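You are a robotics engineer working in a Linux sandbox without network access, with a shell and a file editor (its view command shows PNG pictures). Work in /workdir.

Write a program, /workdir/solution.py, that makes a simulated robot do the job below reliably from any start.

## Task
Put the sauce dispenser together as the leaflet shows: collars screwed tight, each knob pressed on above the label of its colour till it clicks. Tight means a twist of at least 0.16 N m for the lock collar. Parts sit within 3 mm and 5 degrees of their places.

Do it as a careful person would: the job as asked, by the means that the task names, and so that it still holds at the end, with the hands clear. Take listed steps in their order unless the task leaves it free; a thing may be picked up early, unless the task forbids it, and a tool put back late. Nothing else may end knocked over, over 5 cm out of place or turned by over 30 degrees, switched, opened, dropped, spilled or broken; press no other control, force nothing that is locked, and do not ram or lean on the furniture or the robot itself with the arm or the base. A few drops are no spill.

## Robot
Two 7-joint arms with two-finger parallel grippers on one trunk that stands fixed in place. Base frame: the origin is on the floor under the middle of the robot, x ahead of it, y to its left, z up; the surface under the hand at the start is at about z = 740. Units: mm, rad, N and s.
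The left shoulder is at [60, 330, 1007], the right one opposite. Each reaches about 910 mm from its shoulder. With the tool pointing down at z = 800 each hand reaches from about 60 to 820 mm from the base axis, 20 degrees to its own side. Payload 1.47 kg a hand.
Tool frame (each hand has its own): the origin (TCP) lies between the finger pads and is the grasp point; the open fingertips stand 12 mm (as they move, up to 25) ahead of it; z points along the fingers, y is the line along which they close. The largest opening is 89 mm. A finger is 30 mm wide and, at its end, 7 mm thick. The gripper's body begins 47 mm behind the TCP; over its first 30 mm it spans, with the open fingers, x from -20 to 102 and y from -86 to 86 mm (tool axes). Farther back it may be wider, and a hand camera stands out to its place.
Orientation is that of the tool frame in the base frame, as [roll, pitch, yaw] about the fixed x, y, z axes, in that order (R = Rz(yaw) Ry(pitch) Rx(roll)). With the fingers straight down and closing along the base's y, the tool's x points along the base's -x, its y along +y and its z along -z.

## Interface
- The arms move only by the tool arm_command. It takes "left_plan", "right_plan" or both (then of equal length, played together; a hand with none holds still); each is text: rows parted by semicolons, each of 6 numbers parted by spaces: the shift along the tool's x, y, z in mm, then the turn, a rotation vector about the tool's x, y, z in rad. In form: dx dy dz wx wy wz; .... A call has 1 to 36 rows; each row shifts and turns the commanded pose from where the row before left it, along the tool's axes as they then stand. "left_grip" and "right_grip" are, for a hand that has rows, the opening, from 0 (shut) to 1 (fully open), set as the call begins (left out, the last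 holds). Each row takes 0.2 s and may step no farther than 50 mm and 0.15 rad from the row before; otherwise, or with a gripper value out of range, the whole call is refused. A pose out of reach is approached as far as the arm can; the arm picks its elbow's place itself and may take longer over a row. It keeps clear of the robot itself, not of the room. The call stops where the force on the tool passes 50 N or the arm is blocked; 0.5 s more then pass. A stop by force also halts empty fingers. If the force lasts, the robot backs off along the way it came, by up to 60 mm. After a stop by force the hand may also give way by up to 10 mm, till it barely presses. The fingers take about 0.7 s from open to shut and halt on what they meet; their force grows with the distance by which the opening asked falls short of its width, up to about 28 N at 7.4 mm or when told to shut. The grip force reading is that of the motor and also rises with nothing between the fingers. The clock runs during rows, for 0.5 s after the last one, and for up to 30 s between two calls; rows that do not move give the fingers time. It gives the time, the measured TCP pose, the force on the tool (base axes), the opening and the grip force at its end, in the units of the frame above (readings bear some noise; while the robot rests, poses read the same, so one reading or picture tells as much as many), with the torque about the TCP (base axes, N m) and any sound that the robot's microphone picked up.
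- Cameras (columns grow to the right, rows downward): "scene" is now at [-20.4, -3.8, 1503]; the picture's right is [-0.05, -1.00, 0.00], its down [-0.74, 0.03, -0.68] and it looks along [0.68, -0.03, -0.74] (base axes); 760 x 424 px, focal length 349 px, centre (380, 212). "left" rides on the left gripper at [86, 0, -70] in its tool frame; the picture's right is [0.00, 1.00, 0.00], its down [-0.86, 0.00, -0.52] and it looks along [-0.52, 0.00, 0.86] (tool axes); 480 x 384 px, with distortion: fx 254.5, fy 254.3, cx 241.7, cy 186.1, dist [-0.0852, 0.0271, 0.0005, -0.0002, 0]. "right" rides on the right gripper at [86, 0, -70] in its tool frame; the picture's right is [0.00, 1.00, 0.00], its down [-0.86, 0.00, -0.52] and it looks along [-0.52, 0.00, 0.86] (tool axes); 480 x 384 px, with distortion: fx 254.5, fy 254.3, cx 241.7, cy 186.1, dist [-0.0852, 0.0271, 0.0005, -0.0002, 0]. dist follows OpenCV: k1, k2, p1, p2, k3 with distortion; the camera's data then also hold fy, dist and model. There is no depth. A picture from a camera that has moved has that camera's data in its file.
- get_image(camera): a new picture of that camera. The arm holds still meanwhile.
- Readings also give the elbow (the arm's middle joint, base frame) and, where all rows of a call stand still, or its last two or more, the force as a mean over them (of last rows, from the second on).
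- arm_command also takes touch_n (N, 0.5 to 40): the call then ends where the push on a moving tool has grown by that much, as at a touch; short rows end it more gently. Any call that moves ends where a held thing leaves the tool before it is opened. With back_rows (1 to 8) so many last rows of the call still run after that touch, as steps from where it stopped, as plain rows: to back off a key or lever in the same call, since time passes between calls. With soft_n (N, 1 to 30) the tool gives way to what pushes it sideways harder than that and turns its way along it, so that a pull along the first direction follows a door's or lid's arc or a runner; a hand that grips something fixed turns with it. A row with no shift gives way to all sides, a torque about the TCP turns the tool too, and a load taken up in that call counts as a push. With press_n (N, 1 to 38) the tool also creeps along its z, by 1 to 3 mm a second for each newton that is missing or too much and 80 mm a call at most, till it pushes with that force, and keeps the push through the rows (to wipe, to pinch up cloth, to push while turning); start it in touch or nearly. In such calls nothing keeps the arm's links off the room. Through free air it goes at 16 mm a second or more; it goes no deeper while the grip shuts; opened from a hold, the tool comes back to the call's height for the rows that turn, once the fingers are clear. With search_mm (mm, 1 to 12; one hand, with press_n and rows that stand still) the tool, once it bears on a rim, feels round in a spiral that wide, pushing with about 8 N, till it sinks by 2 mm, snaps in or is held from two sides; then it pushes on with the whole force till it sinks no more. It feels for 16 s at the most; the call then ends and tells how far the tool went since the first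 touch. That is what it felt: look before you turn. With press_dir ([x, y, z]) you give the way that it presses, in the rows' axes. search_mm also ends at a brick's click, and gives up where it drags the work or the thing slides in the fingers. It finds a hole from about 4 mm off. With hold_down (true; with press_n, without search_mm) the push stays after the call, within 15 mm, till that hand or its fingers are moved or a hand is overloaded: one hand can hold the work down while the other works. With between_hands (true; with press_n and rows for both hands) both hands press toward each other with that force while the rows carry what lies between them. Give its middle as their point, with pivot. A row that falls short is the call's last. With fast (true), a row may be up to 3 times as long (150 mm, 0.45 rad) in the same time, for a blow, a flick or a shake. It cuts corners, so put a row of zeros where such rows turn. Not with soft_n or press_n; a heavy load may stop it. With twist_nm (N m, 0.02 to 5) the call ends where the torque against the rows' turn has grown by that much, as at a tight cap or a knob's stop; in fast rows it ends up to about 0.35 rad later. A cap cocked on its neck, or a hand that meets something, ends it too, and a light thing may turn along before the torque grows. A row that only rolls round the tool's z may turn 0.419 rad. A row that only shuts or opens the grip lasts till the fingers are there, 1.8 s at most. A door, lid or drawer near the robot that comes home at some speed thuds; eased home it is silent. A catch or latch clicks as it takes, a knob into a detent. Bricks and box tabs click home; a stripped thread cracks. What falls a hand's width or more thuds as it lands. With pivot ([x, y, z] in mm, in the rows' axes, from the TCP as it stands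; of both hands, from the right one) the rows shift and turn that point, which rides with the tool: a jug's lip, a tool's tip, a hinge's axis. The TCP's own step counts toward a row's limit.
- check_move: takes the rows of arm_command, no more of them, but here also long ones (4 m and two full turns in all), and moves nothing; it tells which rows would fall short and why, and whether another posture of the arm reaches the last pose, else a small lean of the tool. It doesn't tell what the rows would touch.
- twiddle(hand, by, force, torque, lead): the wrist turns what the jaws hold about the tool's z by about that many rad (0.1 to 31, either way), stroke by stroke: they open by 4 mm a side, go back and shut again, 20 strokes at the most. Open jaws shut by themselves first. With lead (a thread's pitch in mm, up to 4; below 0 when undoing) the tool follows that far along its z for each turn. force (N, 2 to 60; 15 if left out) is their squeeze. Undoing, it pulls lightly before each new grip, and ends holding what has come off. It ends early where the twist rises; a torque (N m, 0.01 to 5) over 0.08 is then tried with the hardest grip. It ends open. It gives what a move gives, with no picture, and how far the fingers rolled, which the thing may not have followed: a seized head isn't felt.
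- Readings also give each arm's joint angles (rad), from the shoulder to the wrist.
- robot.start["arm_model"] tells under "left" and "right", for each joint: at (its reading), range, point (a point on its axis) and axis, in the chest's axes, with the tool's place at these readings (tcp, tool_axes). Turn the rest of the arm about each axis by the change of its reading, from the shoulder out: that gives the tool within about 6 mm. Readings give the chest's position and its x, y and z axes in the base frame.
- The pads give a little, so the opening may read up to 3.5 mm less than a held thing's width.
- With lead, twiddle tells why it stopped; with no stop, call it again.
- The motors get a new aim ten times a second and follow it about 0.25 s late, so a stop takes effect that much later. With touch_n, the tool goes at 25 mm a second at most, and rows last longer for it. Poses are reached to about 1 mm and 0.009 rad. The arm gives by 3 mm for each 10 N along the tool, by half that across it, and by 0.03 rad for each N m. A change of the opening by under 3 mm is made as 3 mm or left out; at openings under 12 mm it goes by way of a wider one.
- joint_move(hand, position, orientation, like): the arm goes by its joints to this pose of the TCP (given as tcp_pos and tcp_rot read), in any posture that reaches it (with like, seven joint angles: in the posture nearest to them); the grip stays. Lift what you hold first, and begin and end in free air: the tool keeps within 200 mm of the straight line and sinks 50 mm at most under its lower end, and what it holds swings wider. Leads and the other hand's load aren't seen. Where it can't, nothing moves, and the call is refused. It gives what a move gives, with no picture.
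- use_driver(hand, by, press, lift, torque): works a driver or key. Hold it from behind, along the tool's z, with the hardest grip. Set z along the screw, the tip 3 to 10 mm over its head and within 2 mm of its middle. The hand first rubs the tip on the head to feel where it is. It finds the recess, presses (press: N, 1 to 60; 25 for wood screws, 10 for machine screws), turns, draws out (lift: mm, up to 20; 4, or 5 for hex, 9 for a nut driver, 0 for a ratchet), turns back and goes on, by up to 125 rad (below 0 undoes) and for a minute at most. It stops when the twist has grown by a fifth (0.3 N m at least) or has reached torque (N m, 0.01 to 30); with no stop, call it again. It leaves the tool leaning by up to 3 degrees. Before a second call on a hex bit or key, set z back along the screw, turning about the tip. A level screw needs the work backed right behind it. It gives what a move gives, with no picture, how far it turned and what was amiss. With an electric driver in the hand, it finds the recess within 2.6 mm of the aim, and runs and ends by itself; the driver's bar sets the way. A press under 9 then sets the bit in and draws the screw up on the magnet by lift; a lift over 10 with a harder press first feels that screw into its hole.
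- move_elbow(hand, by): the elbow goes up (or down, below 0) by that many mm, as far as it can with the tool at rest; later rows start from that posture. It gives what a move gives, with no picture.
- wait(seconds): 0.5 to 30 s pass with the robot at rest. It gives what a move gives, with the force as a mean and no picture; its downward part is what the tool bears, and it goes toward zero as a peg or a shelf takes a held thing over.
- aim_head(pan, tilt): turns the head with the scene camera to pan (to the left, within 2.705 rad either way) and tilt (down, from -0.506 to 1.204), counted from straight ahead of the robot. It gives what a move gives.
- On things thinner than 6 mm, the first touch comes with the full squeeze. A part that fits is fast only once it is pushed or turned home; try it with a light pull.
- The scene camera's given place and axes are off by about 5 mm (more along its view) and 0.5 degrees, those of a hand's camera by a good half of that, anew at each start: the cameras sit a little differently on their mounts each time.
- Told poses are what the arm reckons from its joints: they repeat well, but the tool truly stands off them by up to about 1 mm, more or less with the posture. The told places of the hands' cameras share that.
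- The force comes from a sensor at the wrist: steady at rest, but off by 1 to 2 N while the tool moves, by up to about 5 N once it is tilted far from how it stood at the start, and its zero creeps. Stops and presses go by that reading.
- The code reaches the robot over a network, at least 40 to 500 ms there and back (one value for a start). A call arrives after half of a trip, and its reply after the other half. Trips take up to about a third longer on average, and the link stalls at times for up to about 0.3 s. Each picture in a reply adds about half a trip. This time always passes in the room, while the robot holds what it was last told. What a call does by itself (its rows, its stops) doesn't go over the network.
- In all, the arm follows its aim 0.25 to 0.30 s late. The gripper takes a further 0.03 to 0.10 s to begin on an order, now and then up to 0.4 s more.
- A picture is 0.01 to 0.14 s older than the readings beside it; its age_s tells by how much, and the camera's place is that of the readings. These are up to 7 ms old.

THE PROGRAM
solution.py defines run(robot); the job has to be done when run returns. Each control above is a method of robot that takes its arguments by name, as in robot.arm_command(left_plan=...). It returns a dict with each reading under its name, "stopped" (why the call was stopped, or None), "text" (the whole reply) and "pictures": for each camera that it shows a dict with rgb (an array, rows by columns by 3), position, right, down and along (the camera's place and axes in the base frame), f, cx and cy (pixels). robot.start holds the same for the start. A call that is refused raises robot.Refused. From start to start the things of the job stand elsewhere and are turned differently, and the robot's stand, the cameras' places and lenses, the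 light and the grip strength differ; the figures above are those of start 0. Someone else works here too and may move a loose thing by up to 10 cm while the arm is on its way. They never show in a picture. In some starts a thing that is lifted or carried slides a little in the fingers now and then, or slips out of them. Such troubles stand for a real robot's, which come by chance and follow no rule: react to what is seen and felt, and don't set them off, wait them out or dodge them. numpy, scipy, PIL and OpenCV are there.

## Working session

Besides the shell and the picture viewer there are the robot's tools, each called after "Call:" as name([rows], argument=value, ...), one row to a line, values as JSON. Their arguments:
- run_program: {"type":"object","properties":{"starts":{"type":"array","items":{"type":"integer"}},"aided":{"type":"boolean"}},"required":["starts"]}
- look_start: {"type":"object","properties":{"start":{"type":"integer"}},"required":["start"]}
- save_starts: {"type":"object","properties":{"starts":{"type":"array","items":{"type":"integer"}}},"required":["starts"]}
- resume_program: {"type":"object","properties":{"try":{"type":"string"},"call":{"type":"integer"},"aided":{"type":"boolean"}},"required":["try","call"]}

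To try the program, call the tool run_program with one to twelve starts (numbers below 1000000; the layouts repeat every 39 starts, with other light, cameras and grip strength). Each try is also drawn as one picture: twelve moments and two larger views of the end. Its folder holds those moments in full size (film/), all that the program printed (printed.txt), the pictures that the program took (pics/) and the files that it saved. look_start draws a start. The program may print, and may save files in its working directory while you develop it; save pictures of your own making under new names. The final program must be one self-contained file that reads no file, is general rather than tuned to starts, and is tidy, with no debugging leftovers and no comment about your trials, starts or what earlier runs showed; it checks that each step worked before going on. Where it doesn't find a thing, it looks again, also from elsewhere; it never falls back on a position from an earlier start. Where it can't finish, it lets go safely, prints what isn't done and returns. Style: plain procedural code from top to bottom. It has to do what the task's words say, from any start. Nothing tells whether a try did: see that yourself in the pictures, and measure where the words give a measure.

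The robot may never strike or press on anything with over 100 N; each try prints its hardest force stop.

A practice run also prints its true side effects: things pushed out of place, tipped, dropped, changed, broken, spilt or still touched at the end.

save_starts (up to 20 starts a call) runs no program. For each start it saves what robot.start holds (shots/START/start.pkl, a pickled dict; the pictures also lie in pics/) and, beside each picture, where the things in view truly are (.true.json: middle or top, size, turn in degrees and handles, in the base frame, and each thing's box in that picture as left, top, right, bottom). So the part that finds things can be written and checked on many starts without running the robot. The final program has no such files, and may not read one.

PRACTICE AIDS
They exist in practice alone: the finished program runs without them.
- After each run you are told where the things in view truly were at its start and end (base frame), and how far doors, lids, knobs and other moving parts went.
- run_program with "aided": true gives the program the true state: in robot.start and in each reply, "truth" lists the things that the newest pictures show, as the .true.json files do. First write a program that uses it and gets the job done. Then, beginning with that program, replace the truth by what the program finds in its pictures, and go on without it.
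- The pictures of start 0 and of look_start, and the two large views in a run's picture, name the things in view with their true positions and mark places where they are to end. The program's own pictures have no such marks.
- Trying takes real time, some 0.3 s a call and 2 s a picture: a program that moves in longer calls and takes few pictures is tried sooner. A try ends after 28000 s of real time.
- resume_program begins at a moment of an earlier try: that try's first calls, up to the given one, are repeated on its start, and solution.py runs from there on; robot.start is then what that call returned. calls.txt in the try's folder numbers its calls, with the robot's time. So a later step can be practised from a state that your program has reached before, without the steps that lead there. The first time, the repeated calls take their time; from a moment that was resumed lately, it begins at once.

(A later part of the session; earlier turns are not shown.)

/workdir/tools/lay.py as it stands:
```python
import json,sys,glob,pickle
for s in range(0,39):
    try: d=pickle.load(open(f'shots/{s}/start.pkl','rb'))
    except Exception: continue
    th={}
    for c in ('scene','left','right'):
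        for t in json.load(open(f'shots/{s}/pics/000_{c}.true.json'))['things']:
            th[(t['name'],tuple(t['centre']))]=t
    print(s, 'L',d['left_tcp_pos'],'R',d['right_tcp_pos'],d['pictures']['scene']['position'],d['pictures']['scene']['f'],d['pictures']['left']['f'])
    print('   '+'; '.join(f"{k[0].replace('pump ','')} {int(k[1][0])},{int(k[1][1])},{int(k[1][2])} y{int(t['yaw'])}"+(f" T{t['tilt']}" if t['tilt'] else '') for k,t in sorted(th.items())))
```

```bash
cd /workdir; sed -i "s/y{int(t\['yaw'\])}/y{int(t.get('yaw',999))}/; s/if t\['tilt'\] else/if t.get('tilt') else/" tools/lay.py; python3 tools/lay.py | tail -n +41; python3 - <<'E'
import json,collections
S=collections.defaultdict(set)
for s in range(39):
    for c in ('scene','left','right'):
        for t in json.load(open(f'/workdir/shots/{s}/pics/000_{c}.true.json'))['things']:
            S[t['name']].add((tuple(t.get('size',[])),tuple(sorted(t.keys()))))
for k,v in S.items(): print(k,v)
E
```

```text
20 L [373.1, 120.0, 1073.0] R [463.5, -262.9, 1012.0] [ -21.6   -9.4 1501.9] 315.3 254.5
   lock collar 537,135,748 y-1; lock collar 660,-350,752 y-90; barrel 768,-251,799 y149; barrel 810,105,799 y-90; plunger 605,-261,791 y12; plunger 729,135,791 y179; spring 611,90,764 y-137; spring 665,-260,764 y-90; red knob 613,339,751 y30; sauce dispenser 679,-81,784 y-91; second tray 720,-335,753 y-90; spout lid 761,-378,777 y-90; spout lid 761,218,777 y-90; valve ball 610,253,752 y-141; valve ball 613,-342,752 y-19; yellow knob 558,-345,751 y120
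21 L [435.5, 155.8, 1027.0] R [401.3, -230.4, 1049.2] [ -27.7  -14.7 1494.8] 268.1 254.5
   first tray 620,125,753 y-90; lock collar 515,-432,752 y176; lock collar 523,138,752 y56; barrel 508,-326,799 y-45; barrel 710,55,799 y-90; plunger 635,55,791 y-90; plunger 775,-391,787 y-82; spring 534,60,764 y-131; spring 683,-291,764 y59; red knob 422,198,751 y32; sauce dispenser 606,-134,784 y166; spout lid 661,-428,777 y-90; spout lid 661,168,777 y-90; valve ball 497,-375,752 y89; valve ball 509,315,748 y-50; yellow knob 437,-359,751 y-50
22 L [416.7, 201.6, 1076.6] R [383.4, -565.9, 1071.3] [ -21.7   11.4 1502.1] 337.8 254.5
   cane basket 645,-478,760 y-90; lock collar 511,266,748 y97; lock collar 664,-252,752 y-87; barrel 810,-159,799 y-87; barrel 810,205,799 y-90; plunger 682,219,791 y116; plunger 692,-150,791 y91; spring 604,-173,764 y127; spring 628,205,764 y36; red knob 617,447,751 y178; sauce dispenser 687,24,784 y179; spout lid 761,318,777 y-90; spout lid 767,-275,777 y-87; valve ball 555,424,748 y76; valve ball 602,-259,752 y-12; yellow knob 638,-313,755 y-87
23 L [507.4, 355.3, 1016.1] R [393.9, -550.5, 1052.3] [ -24.2    5.4 1497.6] 295.6 254.5
   first tray 620,325,753 y-90; lock collar 401,314,748 y-115; lock collar 452,-158,748 y44; barrel 710,-115,799 y-90; barrel 710,255,799 y-90; plunger 635,-115,791 y-90; plunger 635,255,791 y-90; spring 565,-110,764 y-90; spring 715,201,760 y-124; red knob 515,401,755 y-155; sauce dispenser 536,80,784 y-170; spout lid 661,-228,777 y-90; spout lid 661,368,777 y-90; valve ball 529,341,752 y38; valve ball 543,-282,752 y0; yellow knob 452,-240,751 y-18
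24 L [377.3, 268.0, 1095.7] R [441.2, -140.4, 1062.1] [ -23.2   13.7 1500.3] 257.7 254.5
   lock collar 478,385,748 y162; lock collar 574,-269,752 y86; barrel 760,-115,799 y-90; barrel 762,259,799 y-90; plunger 556,-105,791 y-123; plunger 663,238,791 y148; spring 549,235,764 y139; spring 640,-117,764 y127; red knob 594,506,751 y-104; sauce dispenser 622,71,784 y-91; second tray 670,-185,753 y-90; spout lid 711,-228,777 y-90; spout lid 712,372,777 y-90; valve ball 547,-180,752 y-163; valve ball 559,332,752 y165; yellow knob 493,-277,751 y99
25 L [459.6, 285.4, 1031.0] R [389.4, -44.5, 1087.2] [ -24.     8.6 1498.3] 324.7 254.5
   first tray 620,325,753 y-90; lock collar 424,466,748 y-114; lock collar 524,-249,752 y158; barrel 710,-115,799 y-90; barrel 710,255,799 y-90; plunger 500,262,791 y-179; plunger 521,-130,791 y-64; spring 570,281,764 y-144; spring 578,-103,764 y-169; red knob 410,339,751 y-12; sauce dispenser 613,74,784 y-22; spout lid 661,-228,777 y-90; spout lid 661,368,777 y-90; valve ball 398,-193,748 y-15 T177; valve ball 541,505,748 y151; yellow knob 446,-276,751 y-69
26 L [401.7, 538.9, 1063.9] R [361.4, -289.2, 1090.3] [ -29.3  -20.4 1494.5] 253.1 254.5
   lock collar 507,-404,752 y-168; lock collar 559,127,752 y-86; barrel 710,-315,799 y-90; barrel 715,53,799 y-86; plunger 520,-311,791 y37; plunger 595,28,791 y17; spring 514,37,764 y-38; spring 565,-310,764 y-90; red knob 409,185,751 y73; sauce dispenser 617,-117,784 y5; second tray 620,-385,753 y-90; spout lid 658,162,777 y-86; spout lid 661,-428,777 y-90; valve ball 437,-399,748 y110; valve ball 500,99,752 y-172; yellow knob 503,-466,755 y1
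27 L [388.6, 251.0, 1105.6] R [465.0, -650.3, 1111.8] [-2.2000e+01 -7.0000e-01  1.5004e+03] 259.8 254.5
   lock collar 463,253,748 y-84; lock collar 610,-250,752 y-90; barrel 760,-165,799 y-90; barrel 760,205,799 y-90; plunger 662,181,791 y-151; plunger 713,-188,791 y96; spring 558,192,764 y-83; spring 604,-176,764 y-7; red napkin 623,-495,765 y999; red knob 468,315,751 y96; sauce dispenser 629,21,784 y-86; spout lid 711,-278,777 y-90; spout lid 711,318,777 y-90; valve ball 520,387,748 y166; valve ball 564,-242,752 y105; yellow knob 488,-328,751 y34
28 L [374.4, 115.3, 1097.5] R [383.1, -259.1, 1100.3] [ -20.    -2.8 1503.6] 329.5 254.5
   lock collar 538,-417,748 y58; lock collar 588,328,748 y116; barrel 810,-265,799 y-90; barrel 814,80,799 y-89; plunger 739,78,791 y-89; plunger 747,-292,791 y-12; spring 665,-260,764 y-90; spring 670,71,764 y-89; red knob 520,154,751 y-131; sauce dispenser 654,-101,784 y17; spout lid 761,-378,777 y-90; spout lid 763,192,777 y-89; valve ball 523,248,748 y36; valve ball 623,-401,752 y-82; yellow knob 562,-333,751 y-26
29 L [399.5, 541.6, 1067.2] R [382.7, -260.9, 1117.5] [ -23.3  -13.  1500.2] 280.0 254.5
   lock collar 475,230,748 y-141; lock collar 584,-451,752 y64; barrel 760,55,799 y-90; barrel 764,-301,799 y-91; plunger 550,47,791 y167; plunger 576,-299,791 y118; spring 653,30,764 y-31; spring 717,-277,764 y88; red knob 554,139,755 y25; sauce dispenser 597,-134,784 y-16; spout lid 711,168,777 y-90; spout lid 713,-414,777 y-91; valve ball 495,106,748 y-161; valve ball 588,-397,752 y156; yellow knob 489,-397,751 y-120
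30 L [430.7, 168.0, 1051.2] R [351.7, -603.9, 1092.3] [-2.1600e+01 -9.0000e-01  1.5011e+03] 279.9 254.5
   first tray 671,216,753 y-89; lock collar 568,-311,752 y3; lock collar 578,295,752 y-8; barrel 760,-215,799 y-90; barrel 762,148,799 y-89; plunger 566,136,791 y-139; plunger 685,-215,791 y-90; spring 623,-199,764 y83; spring 646,158,764 y-25; red knob 482,376,751 y-115; sauce dispenser 683,-43,784 y-178; spout lid 711,-328,777 y-90; spout lid 711,260,777 y-89; valve ball 456,224,748 y-59; valve ball 605,-360,752 y-169; yellow knob 488,-259,751 y-91
31 L [446.0, 228.4, 1023.1] R [443.8, -675.4, 987.5] [ -22.2    4.8 1500.5] 270.2 254.5
   cane basket 595,-528,760 y-90; lock collar 555,242,752 y17; lock collar 573,-293,752 y-161; barrel 767,-218,799 y-93; barrel 790,134,799 y109; plunger 556,-224,791 y-44; plunger 685,155,791 y-90; spring 615,150,764 y-90; spring 653,-231,764 y96; red napkin 623,-545,765 y999; red knob 546,393,751 y78; sauce dispenser 608,-37,784 y169; spout lid 711,268,777 y-90; spout lid 712,-328,777 y-93; valve ball 454,300,748 y-140; yellow knob 579,-352,755 y-93
32 L [442.5, 133.8, 1057.8] R [434.6, -267.0, 1090.1] [-2.2100e+01 -1.4000e+00  1.5003e+03] 335.4 254.5
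   first tray 676,116,753 y-91; lock collar 555,304,748 y-2; lock collar 610,-400,752 y-90; barrel 760,-315,799 y-90; barrel 764,44,799 y-91; plunger 685,-315,791 y-90; plunger 711,72,791 y-81; spring 557,-329,764 y-30; spring 638,64,764 y-3; red knob 560,184,755 y-11; sauce dispenser 682,-128,784 y-18; spout lid 711,-428,777 y-90; spout lid 717,158,777 y-91; valve ball 495,195,748 y35; valve ball 563,-410,752 y115; yellow knob 486,-409,751 y101
33 L [421.6, 189.3, 1048.8] R [377.3, -574.1, 1065.2] [ -19.4    3.4 1503.3] 266.8 254.5
   cane basket 595,-478,760 y-90; lock collar 610,290,752 y-90; lock collar 615,-250,752 y-85; barrel 757,-152,799 y-85; barrel 760,205,799 y-90; plunger 547,190,791 y65; plunger 682,-159,791 y-85; spring 633,-149,764 y113; spring 824,257,760 y97; red knob 510,321,751 y0; sauce dispenser 690,18,784 y-172; spout lid 711,318,777 y-90; spout lid 718,-269,777 y-85; valve ball 594,-224,752 y-22 T14; valve ball 595,425,748 y119; yellow knob 559,-278,755 y-1
34 L [375.0, 113.0, 1081.7] R [419.3, -195.8, 1022.4] [ -24.5   -9.8 1497.8] 277.5 254.5
   lock collar 536,196,752 y175; lock collar 560,-350,752 y-90; barrel 710,-265,799 y-90; barrel 710,105,799 y-90; plunger 581,-276,791 y-71; plunger 607,129,791 y118; spring 515,-245,764 y-81; spring 548,130,764 y123; red knob 407,194,751 y-66; sauce dispenser 580,-112,784 y10; second tray 620,-335,753 y-90; spout lid 661,-378,777 y-90; spout lid 661,218,777 y-90; valve ball 472,240,748 y-77; valve ball 493,-314,752 y86 T71; yellow knob 539,-418,755 y-7
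35 L [405.6, 223.5, 1071.1] R [391.7, -553.7, 1093.6] [ -22.    11.6 1501.6] 312.6 254.5
   cane basket 645,-428,760 y-90; lock collar 625,369,752 y-126; lock collar 660,-200,752 y-90; barrel 810,-115,799 y-90; barrel 810,255,799 y-90; plunger 686,-132,791 y-96; plunger 749,281,791 y-100; spring 640,-134,764 y148; spring 665,250,764 y-90; red knob 505,329,751 y39; sauce dispenser 673,98,784 y180; spout lid 761,-228,777 y-90; spout lid 761,368,777 y-90; valve ball 576,444,748 y-132; valve ball 615,-264,752 y147; yellow knob 560,-214,751 y-56
36 L [420.6, 192.6, 1073.4] R [455.4, -662.1, 1057.3] [ -21.5    3.2 1501.2] 343.3 254.5
   lock collar 563,464,748 y54; lock collar 610,-250,752 y-90; barrel 760,-165,799 y-90; barrel 760,205,799 y-90; plunger 685,-165,791 y-90; plunger 685,205,791 y-90; spring 518,161,760 y-53; spring 557,-149,764 y0; red napkin 623,-495,765 y999; red knob 482,274,751 y-91; sauce dispenser 580,1,784 y-171; spout lid 711,-278,777 y-90; spout lid 711,318,777 y-90; valve ball 476,324,748 y80; valve ball 556,-277,752 y-111; yellow knob 488,-269,751 y-129
37 L [450.5, 214.3, 1020.2] R [340.2, -615.4, 1040.7] [-1.9700e+01  2.0000e-01  1.5039e+03] 269.8 254.5
   first tray 718,170,753 y-91; lock collar 532,241,748 y-92; lock collar 609,-361,752 y127; barrel 807,99,799 y-91; barrel 810,-265,799 y-90; plunger 622,-242,791 y23; plunger 669,118,791 y7; spring 619,78,764 y126; spring 721,-291,764 y107; red knob 567,367,751 y-48; sauce dispenser 706,-57,784 y12; spout lid 759,212,777 y-91; spout lid 761,-378,777 y-90; valve ball 615,-305,754 y-90 T1; valve ball 649,233,752 y146; yellow knob 539,-330,751 y-118
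38 L [414.0, 207.0, 1056.0] R [413.2, -207.5, 1061.6] [ -24.7  -10.3 1497.7] 266.3 254.5
   first tray 620,225,753 y-90; lock collar 431,309,748 y74; lock collar 439,-318,748 y-94; barrel 710,-215,799 y-90; barrel 710,155,799 y-90; plunger 635,155,791 y-90; plunger 638,-159,787 y110; spring 565,150,764 y-90; spring 588,-205,764 y95; red knob 436,215,751 y-4; sauce dispenser 572,-48,784 y1; spout lid 661,-328,777 y-90; spout lid 661,268,777 y-90; valve ball 507,-384,752 y-159; valve ball 538,384,748 y92; yellow knob 446,-378,751 y-91
sauce dispenser {((240.0, 140.0, 88.0), ('box', 'centre', 'foot_top_z', 'name', 'size', 'tilt', 'yaw')), ((240.0, 140.0, 88.0), ('centre', 'foot_top_z', 'name', 'size', 'tilt', 'yaw'))}
spout lid {((116.0, 168.0, 65.0), ('box', 'centre', 'foot_top_z', 'name', 'size', 'tilt', 'yaw')), ((116.0, 168.0, 65.0), ('centre', 'foot_top_z', 'name', 'size', 'tilt', 'yaw'))}
pump barrel {((40.0, 40.0, 110.0), ('box', 'centre', 'foot_top_z', 'name', 'size', 'tilt', 'yaw')), ((40.0, 40.0, 110.0), ('centre', 'foot_top_z', 'name', 'size', 'tilt', 'yaw'))}
valve ball {((16.0, 16.0, 16.0), ('centre', 'foot_top_z', 'name', 'size', 'tilt', 'yaw')), ((16.0, 16.0, 16.0), ('box', 'centre', 'foot_top_z', 'name', 'size', 'tilt', 'yaw'))}
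pump spring {((25.0, 24.0, 40.0), ('box', 'centre', 'foot_top_z', 'name', 'size', 'tilt', 'yaw')), ((25.0, 24.0, 40.0), ('centre', 'foot_top_z', 'name', 'size', 'tilt', 'yaw'))}
pump plunger {((25.0, 25.0, 95.0), ('centre', 'foot_top_z', 'name', 'size', 'tilt', 'yaw')), ((25.0, 25.0, 95.0), ('box', 'centre', 'foot_top_z', 'name', 'size', 'tilt', 'yaw'))}
lock collar {((44.0, 42.0, 17.0), ('centre', 'foot_top_z', 'name', 'size', 'tilt', 'yaw')), ((44.0, 42.0, 17.0), ('box', 'centre', 'foot_top_z', 'name', 'size', 'tilt', 'yaw'))}
red pump knob {((36.0, 36.0, 23.0), ('box', 'centre', 'foot_top_z', 'name', 'size', 'tilt', 'yaw')), ((36.0, 36.0, 23.0), ('centre', 'foot_top_z', 'name', 'size', 'tilt', 'yaw'))}
yellow pump knob {((36.0, 36.0, 23.0), ('box', 'centre', 'foot_top_z', 'name', 'size', 'tilt', 'yaw')), ((36.0, 36.0, 23.0), ('centre', 'foot_top_z', 'name', 'size', 'tilt', 'yaw'))}
second pump tray {((220.0, 280.0, 26.0), ('box', 'centre', 'foot_top_z', 'name', 'size', 'tilt', 'yaw')), ((220.0, 280.0, 26.0), ('centre', 'foot_top_z', 'name', 'size', 'tilt', 'yaw'))}
first pump tray {((220.0, 280.0, 26.0), ('box', 'centre', 'foot_top_z', 'name', 'size', 'tilt', 'yaw')), ((220.0, 280.0, 26.0), ('centre', 'foot_top_z', 'name', 'size', 'tilt', 'yaw'))}
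cane basket {((214.0, 214.0, 40.0), ('centre', 'foot_top_z', 'name', 'size', 'tilt', 'yaw')), ((214.0, 214.0, 40.0), ('box', 'centre', 'foot_top_z', 'name', 'size', 'tilt', 'yaw'))}
red napkin {((), ('box', 'centre', 'corners', 'lies_open', 'name', 'own_corners', 'top_z')), ((), ('centre', 'corners', 'lies_open', 'name', 'own_corners', 'top_z'))}
```

```bash
cd /workdir; cat > tools/mont.py <<'E'
import sys,cv2,numpy as np
# usage: mont.py out cols scale files...
out=sys.argv[1];cols=int(sys.argv[2]);sc=float(sys.argv[3]);fs=sys.argv[4:]
ims=[]
for f in fs:
    crop=None
    if '@' in f:
        f,c=f.split('@');crop=[int(v) for v in c.split(',')]
    im=cv2.imread(f)
    if crop: im=im[crop[1]:crop[3],crop[0]:crop[2]]
    im=cv2.resize(im,None,fx=sc,fy=sc,interpolation=cv2.INTER_CUBIC if sc>1 else cv2.INTER_AREA)
    lab='/'.join(f.split('/')[-3:]).replace('pics/','').replace('.png','')[-34:]
    cv2.putText(im,lab,(3,12),cv2.FONT_HERSHEY_SIMPLEX,0.4,(0,0,0),3);cv2.putText(im,lab,(3,12),cv2.FONT_HERSHEY_SIMPLEX,0.4,(0,255,255),1)
    ims.append(im)
h=max(i.shape[0] for i in ims);w=max(i.shape[1] for i in ims)
rows=(len(ims)+cols-1)//cols
M=np.zeros((rows*h,cols*w,3),np.uint8)
for k,i in enumerate(ims): M[(k//cols)*h:(k//cols)*h+i.shape[0],(k%cols)*w:(k%cols)*w+i.shape[1]]=i
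cv2.imwrite(out,M)
E
python3 tools/mont.py /tmp/m.png 2 1.1 shots/{0,2,3,15,22,27}/pics/000_scene.png; python3 tools/mont.py /tmp/m2.png 1 4 shots/0/pics/000_scene.png@230,60,520,260
```

```text
(no output)
```

View /tmp/m.png

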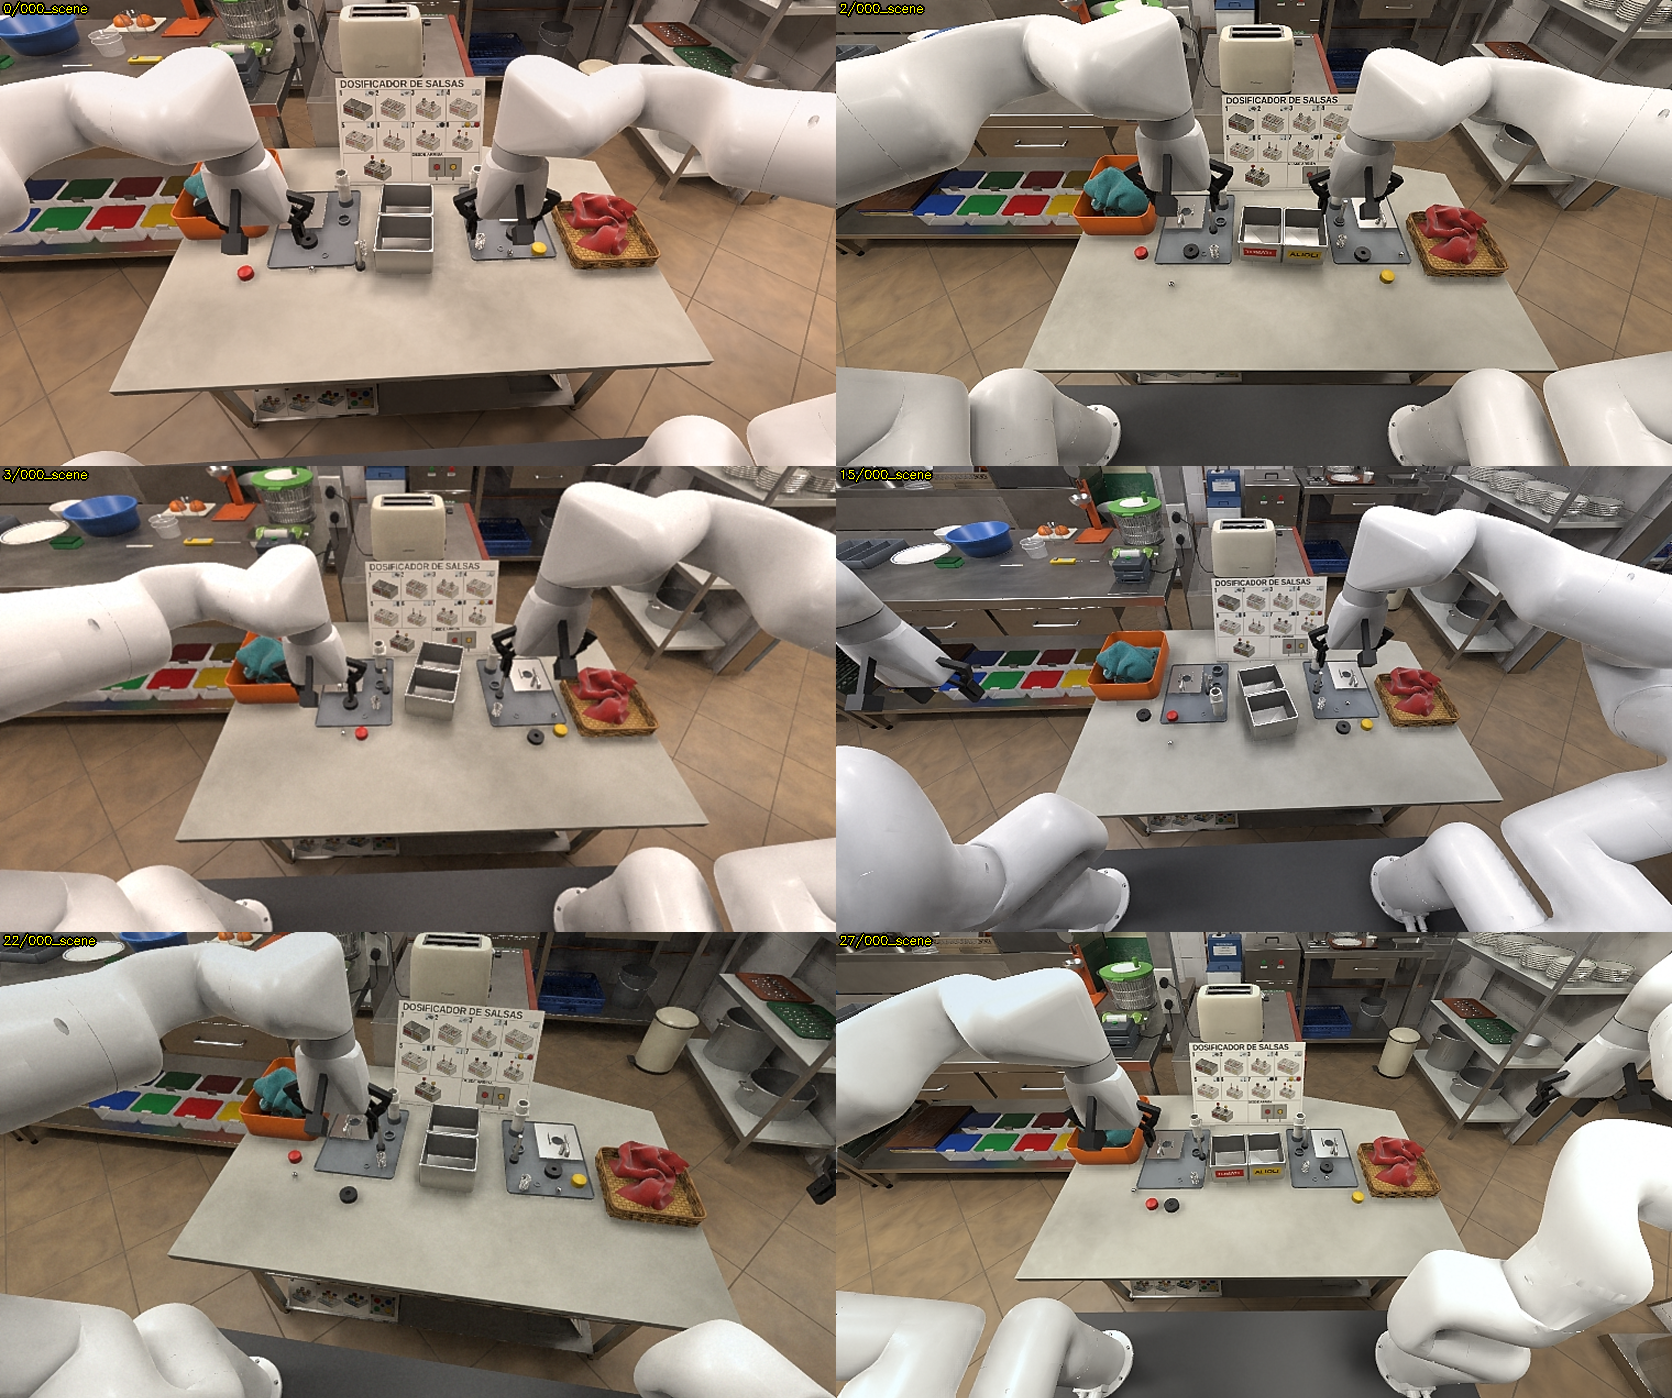

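View /tmp/m2.png

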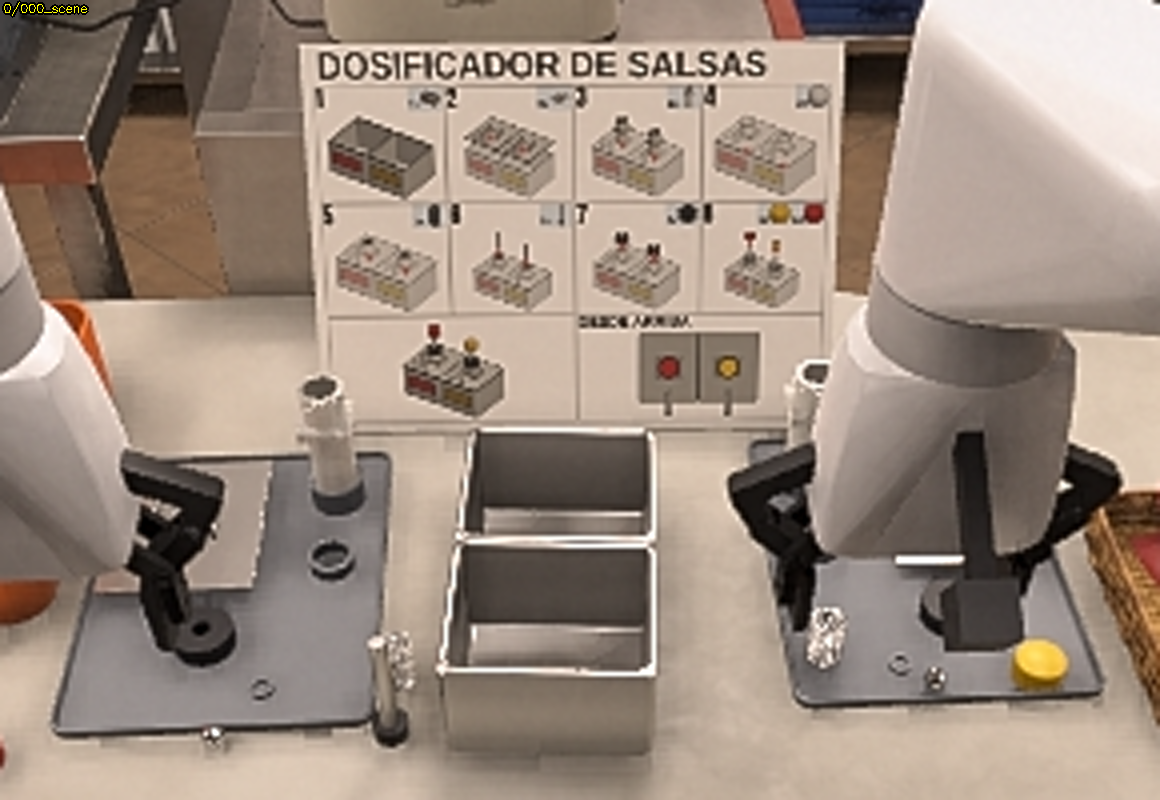

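```bash
cd /workdir; cat > tools/base0.py <<'E'
import numpy as np, cv2, pickle, json
from scipy.spatial.transform import Rotation as Rot
S={}
def note(r):
    S['r']=r
    return r
def pose(h):
    r=S['r']
    return np.array(r[h+'_tcp_pos'],float), Rot.from_euler('xyz',r[h+'_tcp_rot']).as_matrix()
def down(yaw,tilt=0.0):
    # tool pointing down, camera side (tool x) toward -x base turned by yaw; tilt>0 swings the fingers away from the camera side
    return Rot.from_euler('z',yaw).as_matrix()@np.diag([-1.,1,-1])@Rot.from_euler('y',-tilt).as_matrix()
def rows_to(p0,R0,p1,R1,step=45,ang=0.14):
    rv=Rot.from_matrix(R0.T@R1).as_rotvec()
    n=int(max(1,np.ceil(np.linalg.norm(p1-p0)/step),np.ceil(np.linalg.norm(rv)/ang)))
    out=[];R=R0
    for i in range(n):
        out.append(np.r_[R.T@(p1-p0)/n,rv/n]);R=R@Rot.from_rotvec(rv/n).as_matrix()
    return out
def txt(rows): return '; '.join(' '.join(f'{v:.4f}' for v in r) for r in rows)
def move(robot,h,p,R=None,grip=None,step=45,**kw):
    p0,R0=pose(h)
    if R is None: R=R0
    rows=rows_to(p0,R0,np.array(p,float),R,step)
    for i in range(0,len(rows),36):
        a={h+'_plan':txt(rows[i:i+36])}
        if grip is not None: a[h+'_grip']=grip
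        r=note(robot.arm_command(**a,**kw))
    return r
def snap(robot,cam):
    r=robot.get_image(camera=cam)
    return r
E
cat tools/base0.py > solution.py; cat >> solution.py <<'E'
def run(robot):
    note(robot.start)
    print(json.dumps(robot.start['truth']))
    r=move(robot,'left',[400,520,1080])
    print(r['text']); print([k for k in r]); print(list(r['pictures']))
    r=move(robot,'right',[400,-520,1080])
    r=snap(robot,'scene'); print(r['text']); print([k for k in r])
    # leaflet
    for p,t in (([680,-30,1000],0.7),([760,-30,960],0.8),([790,-110,990],0.8),([790,50,990],0.8),([790,-110,920],0.8),([790,50,920],0.8)):
        r=move(robot,'right',p,down(0,t)); print(r['right_tcp_pos'],r['right_tcp_rot'],r['stopped'])
        snap(robot,'right')
    r=move(robot,'right',[650,-300,980],down(0,0))
    for p,t,y in (([660,-330,880],0,0),([700,-330,850],-0.3,0),([750,-330,900],-0.5,0),([620,-330,830],0.3,0),([700,-215,900],0,0),([740,-215,900],0.3,0),([560,-220,810],0.4,0),([590,-330,800],-0.2,0)):
        r=move(robot,'right',p,down(y,t)); print(r['right_tcp_pos'],r['right_tcp_rot'],r['stopped'])
        snap(robot,'right')
E
```

```text
(no output)
```

Call:
run_program(starts=[0], aided=true)

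```text
start 0: the program ran to its end; ended at 37 s after 32 calls; force stops 0; side effects: none; picture: runs/004_start0/film.png
truly, at the start (base frame, mm): sauce dispenser middle [669.0, -13.0, 784.0], turned 175.0 degrees; spout lid middle [761.0, 268.0, 777.0], turned -90.0 degrees; pump barrel middle [810.0, 155.0, 799.0], turned -90.0 degrees; valve ball middle [572.0, 223.0, 748.0], turned -10.0 degrees; pump spring middle [623.0, 100.0, 760.0], turned -37.0 degrees; pump plunger middle [575.0, 103.0, 787.0], turned 162.0 degrees; spout lid middle [761.0, -328.0, 777.0], turned -90.0 degrees; pump barrel middle [810.0, -215.0, 799.0], turned -90.0 degrees; valve ball middle [595.0, -274.0, 752.0], turned -73.0 degrees; pump spring middle [626.0, -201.0, 764.0], turned 153.0 degrees; pump plunger middle [735.0, -215.0, 791.0], turned -90.0 degrees; lock collar middle [660.0, 240.0, 752.0], turned -90.0 degrees; red pump knob middle [566.0, 379.0, 751.0], turned -132.0 degrees; lock collar middle [660.0, -300.0, 752.0], turned -90.0 degrees; yellow pump knob middle [601.0, -349.0, 755.0], turned 151.0 degrees; second pump tray middle [720.0, -285.0, 753.0], turned -90.0 degrees
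truly, at the end (base frame, mm): sauce dispenser middle [669.0, -13.0, 784.0], turned 175.0 degrees; spout lid middle [761.0, 268.0, 777.0], turned -90.0 degrees; pump barrel middle [810.0, 155.0, 799.0], turned -90.0 degrees; valve ball middle [572.0, 223.0, 748.0], turned -10.0 degrees; pump spring middle [623.0, 100.0, 760.0], turned -37.0 degrees; pump plunger middle [575.0, 103.0, 787.0], turned 162.0 degrees; spout lid middle [758.0, -297.0, 777.0], turned -94.0 degrees; pump barrel middle [810.0, -215.0, 799.0], turned -90.0 degrees; valve ball middle [595.0, -274.0, 752.0], turned -73.0 degrees; pump spring middle [626.0, -201.0, 764.0], turned 153.0 degrees; pump plunger middle [735.0, -215.0, 791.0], turned -90.0 degrees; lock collar middle [660.0, 240.0, 752.0], turned -90.0 degrees; red pump knob middle [566.0, 379.0, 751.0], turned -132.0 degrees; lock collar middle [660.0, -300.0, 752.0], turned -90.0 degrees; yellow pump knob middle [601.0, -349.0, 755.0], turned 151.0 degrees; second pump tray middle [720.0, -285.0, 753.0], turned -90.0 degrees
size": [36.0, 36.0, 23.0], "yaw": -132.0, "tilt": 0, "foot_top_z": [740.0, 763.0]}, {"name": "lock collar", "centre": [660.0, -300.0, 752.0], "size": [44.0, 42.0, 17.0], "yaw": -90.0, "tilt": 0, "foot_top_z": [744.0, 761.0]}, {"name": "yellow pump knob", "centre": [601.0, -349.0, 755.0], "size": [36.0, 36.0, 23.0], "yaw": 151.0, "tilt": 0, "foot_top_z": [744.0, 767.0]}, {"name": "second pump tray", "centre": [720.0, -285.0, 753.0], "size": [220.0, 280.0, 26.0], "yaw": -90.0, "tilt": 0, "foot_top_z": [740.0, 766.0]}]
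t: 2.0
left_tcp_pos: [400.3, 520.6, 1079.8]
left_tcp_rot: [-3.136, 0.0, -3.141]
left_wrist_force: [-0.1, -0.2, -0.6]
left_torque: [0.03, -0.02, 0.0]
left_width: 88.7
left_grasp_force: 0.1
left_joint angles: [0.955, -0.794, -0.979, 1.974, -0.632, 1.662, -3.061]
left_elbow: [-13.1, 508.8, 1233.0]
right_tcp_pos: [429.8, -171.9, 1022.7]
right_tcp_rot: [3.141, 0.0, 3.141]
right_wrist_force: [0.1, 0.0, -0.2]
right_torque: [-0.02, 0.02, 0.0]
right_width: 88.7
right_grasp_force: 0.2
right_joint angles: [1.436, -0.433, -0.874, 2.135, -0.339, 1.309, -2.44]
right_elbow: [88.1, -427.0, 1287.1]
left joints allow a turn about the tool's z of: [0.524, -6.283]
chest position: [-0.0, -0.0, 1006.9]
chest axes: [[1.0, 0.0, 0.0], [0.0, 1.0, 0.0001], [0.0, -0.0001, 1.0]]
head pan, tilt: [-0.047, 0.827]
['stopped', 'text', 't', 'left_tcp_pos', 'left_tcp_rot', 'left_wrist_force', 'left_torque', 'left_width', 'left_grasp_force', 'left_joint angles', 'left_elbow', 'right_tcp_pos', 'right_tcp_rot', 'right_wrist_force', 'right_torque', 'right_width', 'right_grasp_force', 'right_joint angles', 'right_elbow', "left joints allow a turn about the tool's z of", 'chest position', 'chest axes', 'head pan, tilt', 'truth', 'pictures']
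[]
taken
['stopped', 'text', 'taken', 'truth', 'pictures']
[678.8, -29.0, 999.6] [-3.138, 0.7, -3.136] None
[760.3, -31.8, 960.6] [-3.14, 0.801, -3.14] None
[790.4, -110.8, 989.0] [-3.14, 0.799, 3.141] None
[789.9, 15.4, 990.3] [3.14, 0.798, -3.141] None
[788.7, -109.1, 920.4] [3.136, 0.801, 3.142] None
[791.4, 22.9, 919.5] [-3.14, 0.801, 3.136] None
[659.0, -330.0, 879.3] [3.141, -0.004, -3.14] None
[699.3, -331.0, 850.0] [-3.142, -0.296, 3.14] None
[699.5, -331.1, 850.1] [-3.142, -0.296, -3.142] None
[619.5, -329.6, 830.4] [-3.141, 0.3, 3.138] None
[699.9, -215.9, 900.1] [3.138, -0.002, 3.14] None
[739.5, -214.4, 898.9] [3.141, 0.297, -3.138] None
[561.3, -219.9, 810.3] [-3.138, 0.405, -3.14] None
[590.0, -330.5, 800.5] [3.141, -0.203, 3.14] None
```

```bash
cd /workdir; ls -R runs/004_start0 | head -80; cat runs/004_start0/calls.txt | cut -c1-200 | head -20; python3 tools/mont.py /tmp/m.png 2 2 runs/004_start0/pics/*_right.png 2>&1 | tail -1
```

```text
runs/004_start0:
calls.txt
film
film.png
pics
printed.txt
solution.py

runs/004_start0/film:
00_0s.png
01_5s.png
02_5s.png
03_5s.png
04_11s.png
05_16s.png
06_16s.png
07_22s.png
08_29s.png
09_34s.png
10_34s.png
11_37s.png

runs/004_start0/pics:
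000_left.json
000_left.png
000_right.json
000_right.png
000_scene.json
000_scene.png
004_scene.json
004_scene.png
006_right.json
006_right.png
009_right.json
009_right.png
011_right.json
011_right.png
013_right.json
013_right.png
015_right.json
015_right.png
018_right.json
018_right.png
022_right.json
022_right.png
024_right.json
024_right.png
026_right.json
026_right.png
029_right.json
029_right.png
031_right.json
031_right.png
033_right.json
033_right.png
036_right.json
036_right.png
038_right.json
038_right.png
1 2.0 s arm_command
2 5.1 s arm_command
3 5.2 s get_image
4 8.8 s arm_command
5 8.9 s get_image
6 11.0 s arm_command
7 11.2 s get_image
8 12.4 s arm_command
9 12.6 s get_image
10 14.3 s arm_command
11 14.5 s get_image
12 16.0 s arm_command
13 16.2 s get_image
14 17.8 s arm_command
15 18.0 s get_image
16 21.1 s arm_command
17 22.5 s arm_command
18 22.6 s get_image
19 24.6 s arm_command
20 24.7 s get_image
```

View /workdir/runs/004_start0/film.png

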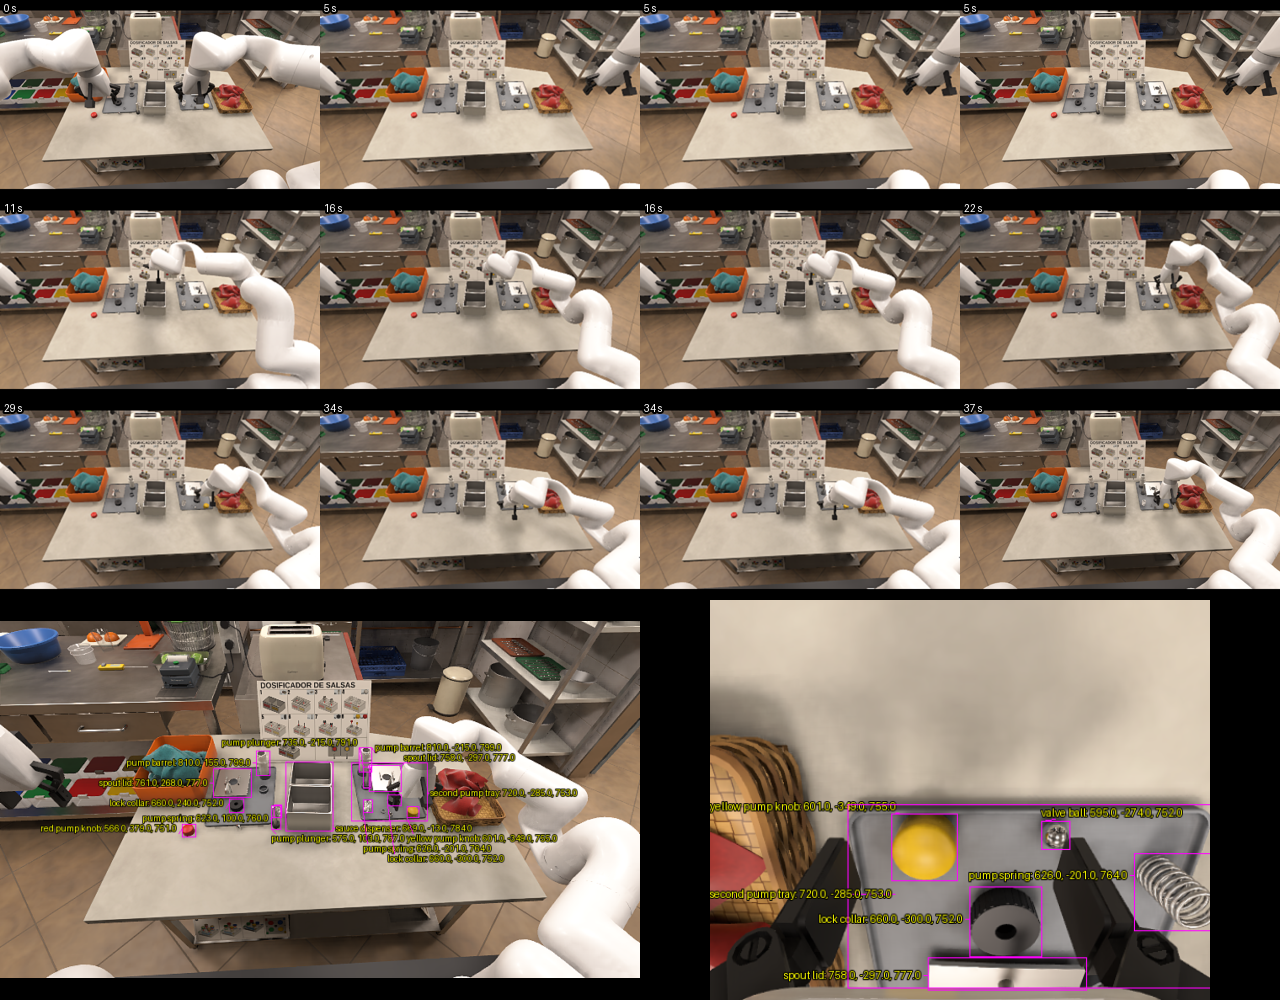

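```bash
cd /workdir; python3 - <<'E'
import cv2,numpy as np
def m(ns,out,sc=1.7,cols=2):
    ims=[cv2.resize(cv2.imread(f'runs/004_start0/pics/{n:03d}_right.png')[::-1,::-1],None,fx=sc,fy=sc,interpolation=cv2.INTER_CUBIC) for n in ns]
    cv2.imwrite(out,np.vstack([np.hstack(ims[i:i+cols]) for i in range(0,len(ims),cols)]))
m([9,11,13,15],'/tmp/m.png')
m([22,24,29,31,33,36],'/tmp/m2.png',1.5)
E
```

```text
(no output)
```

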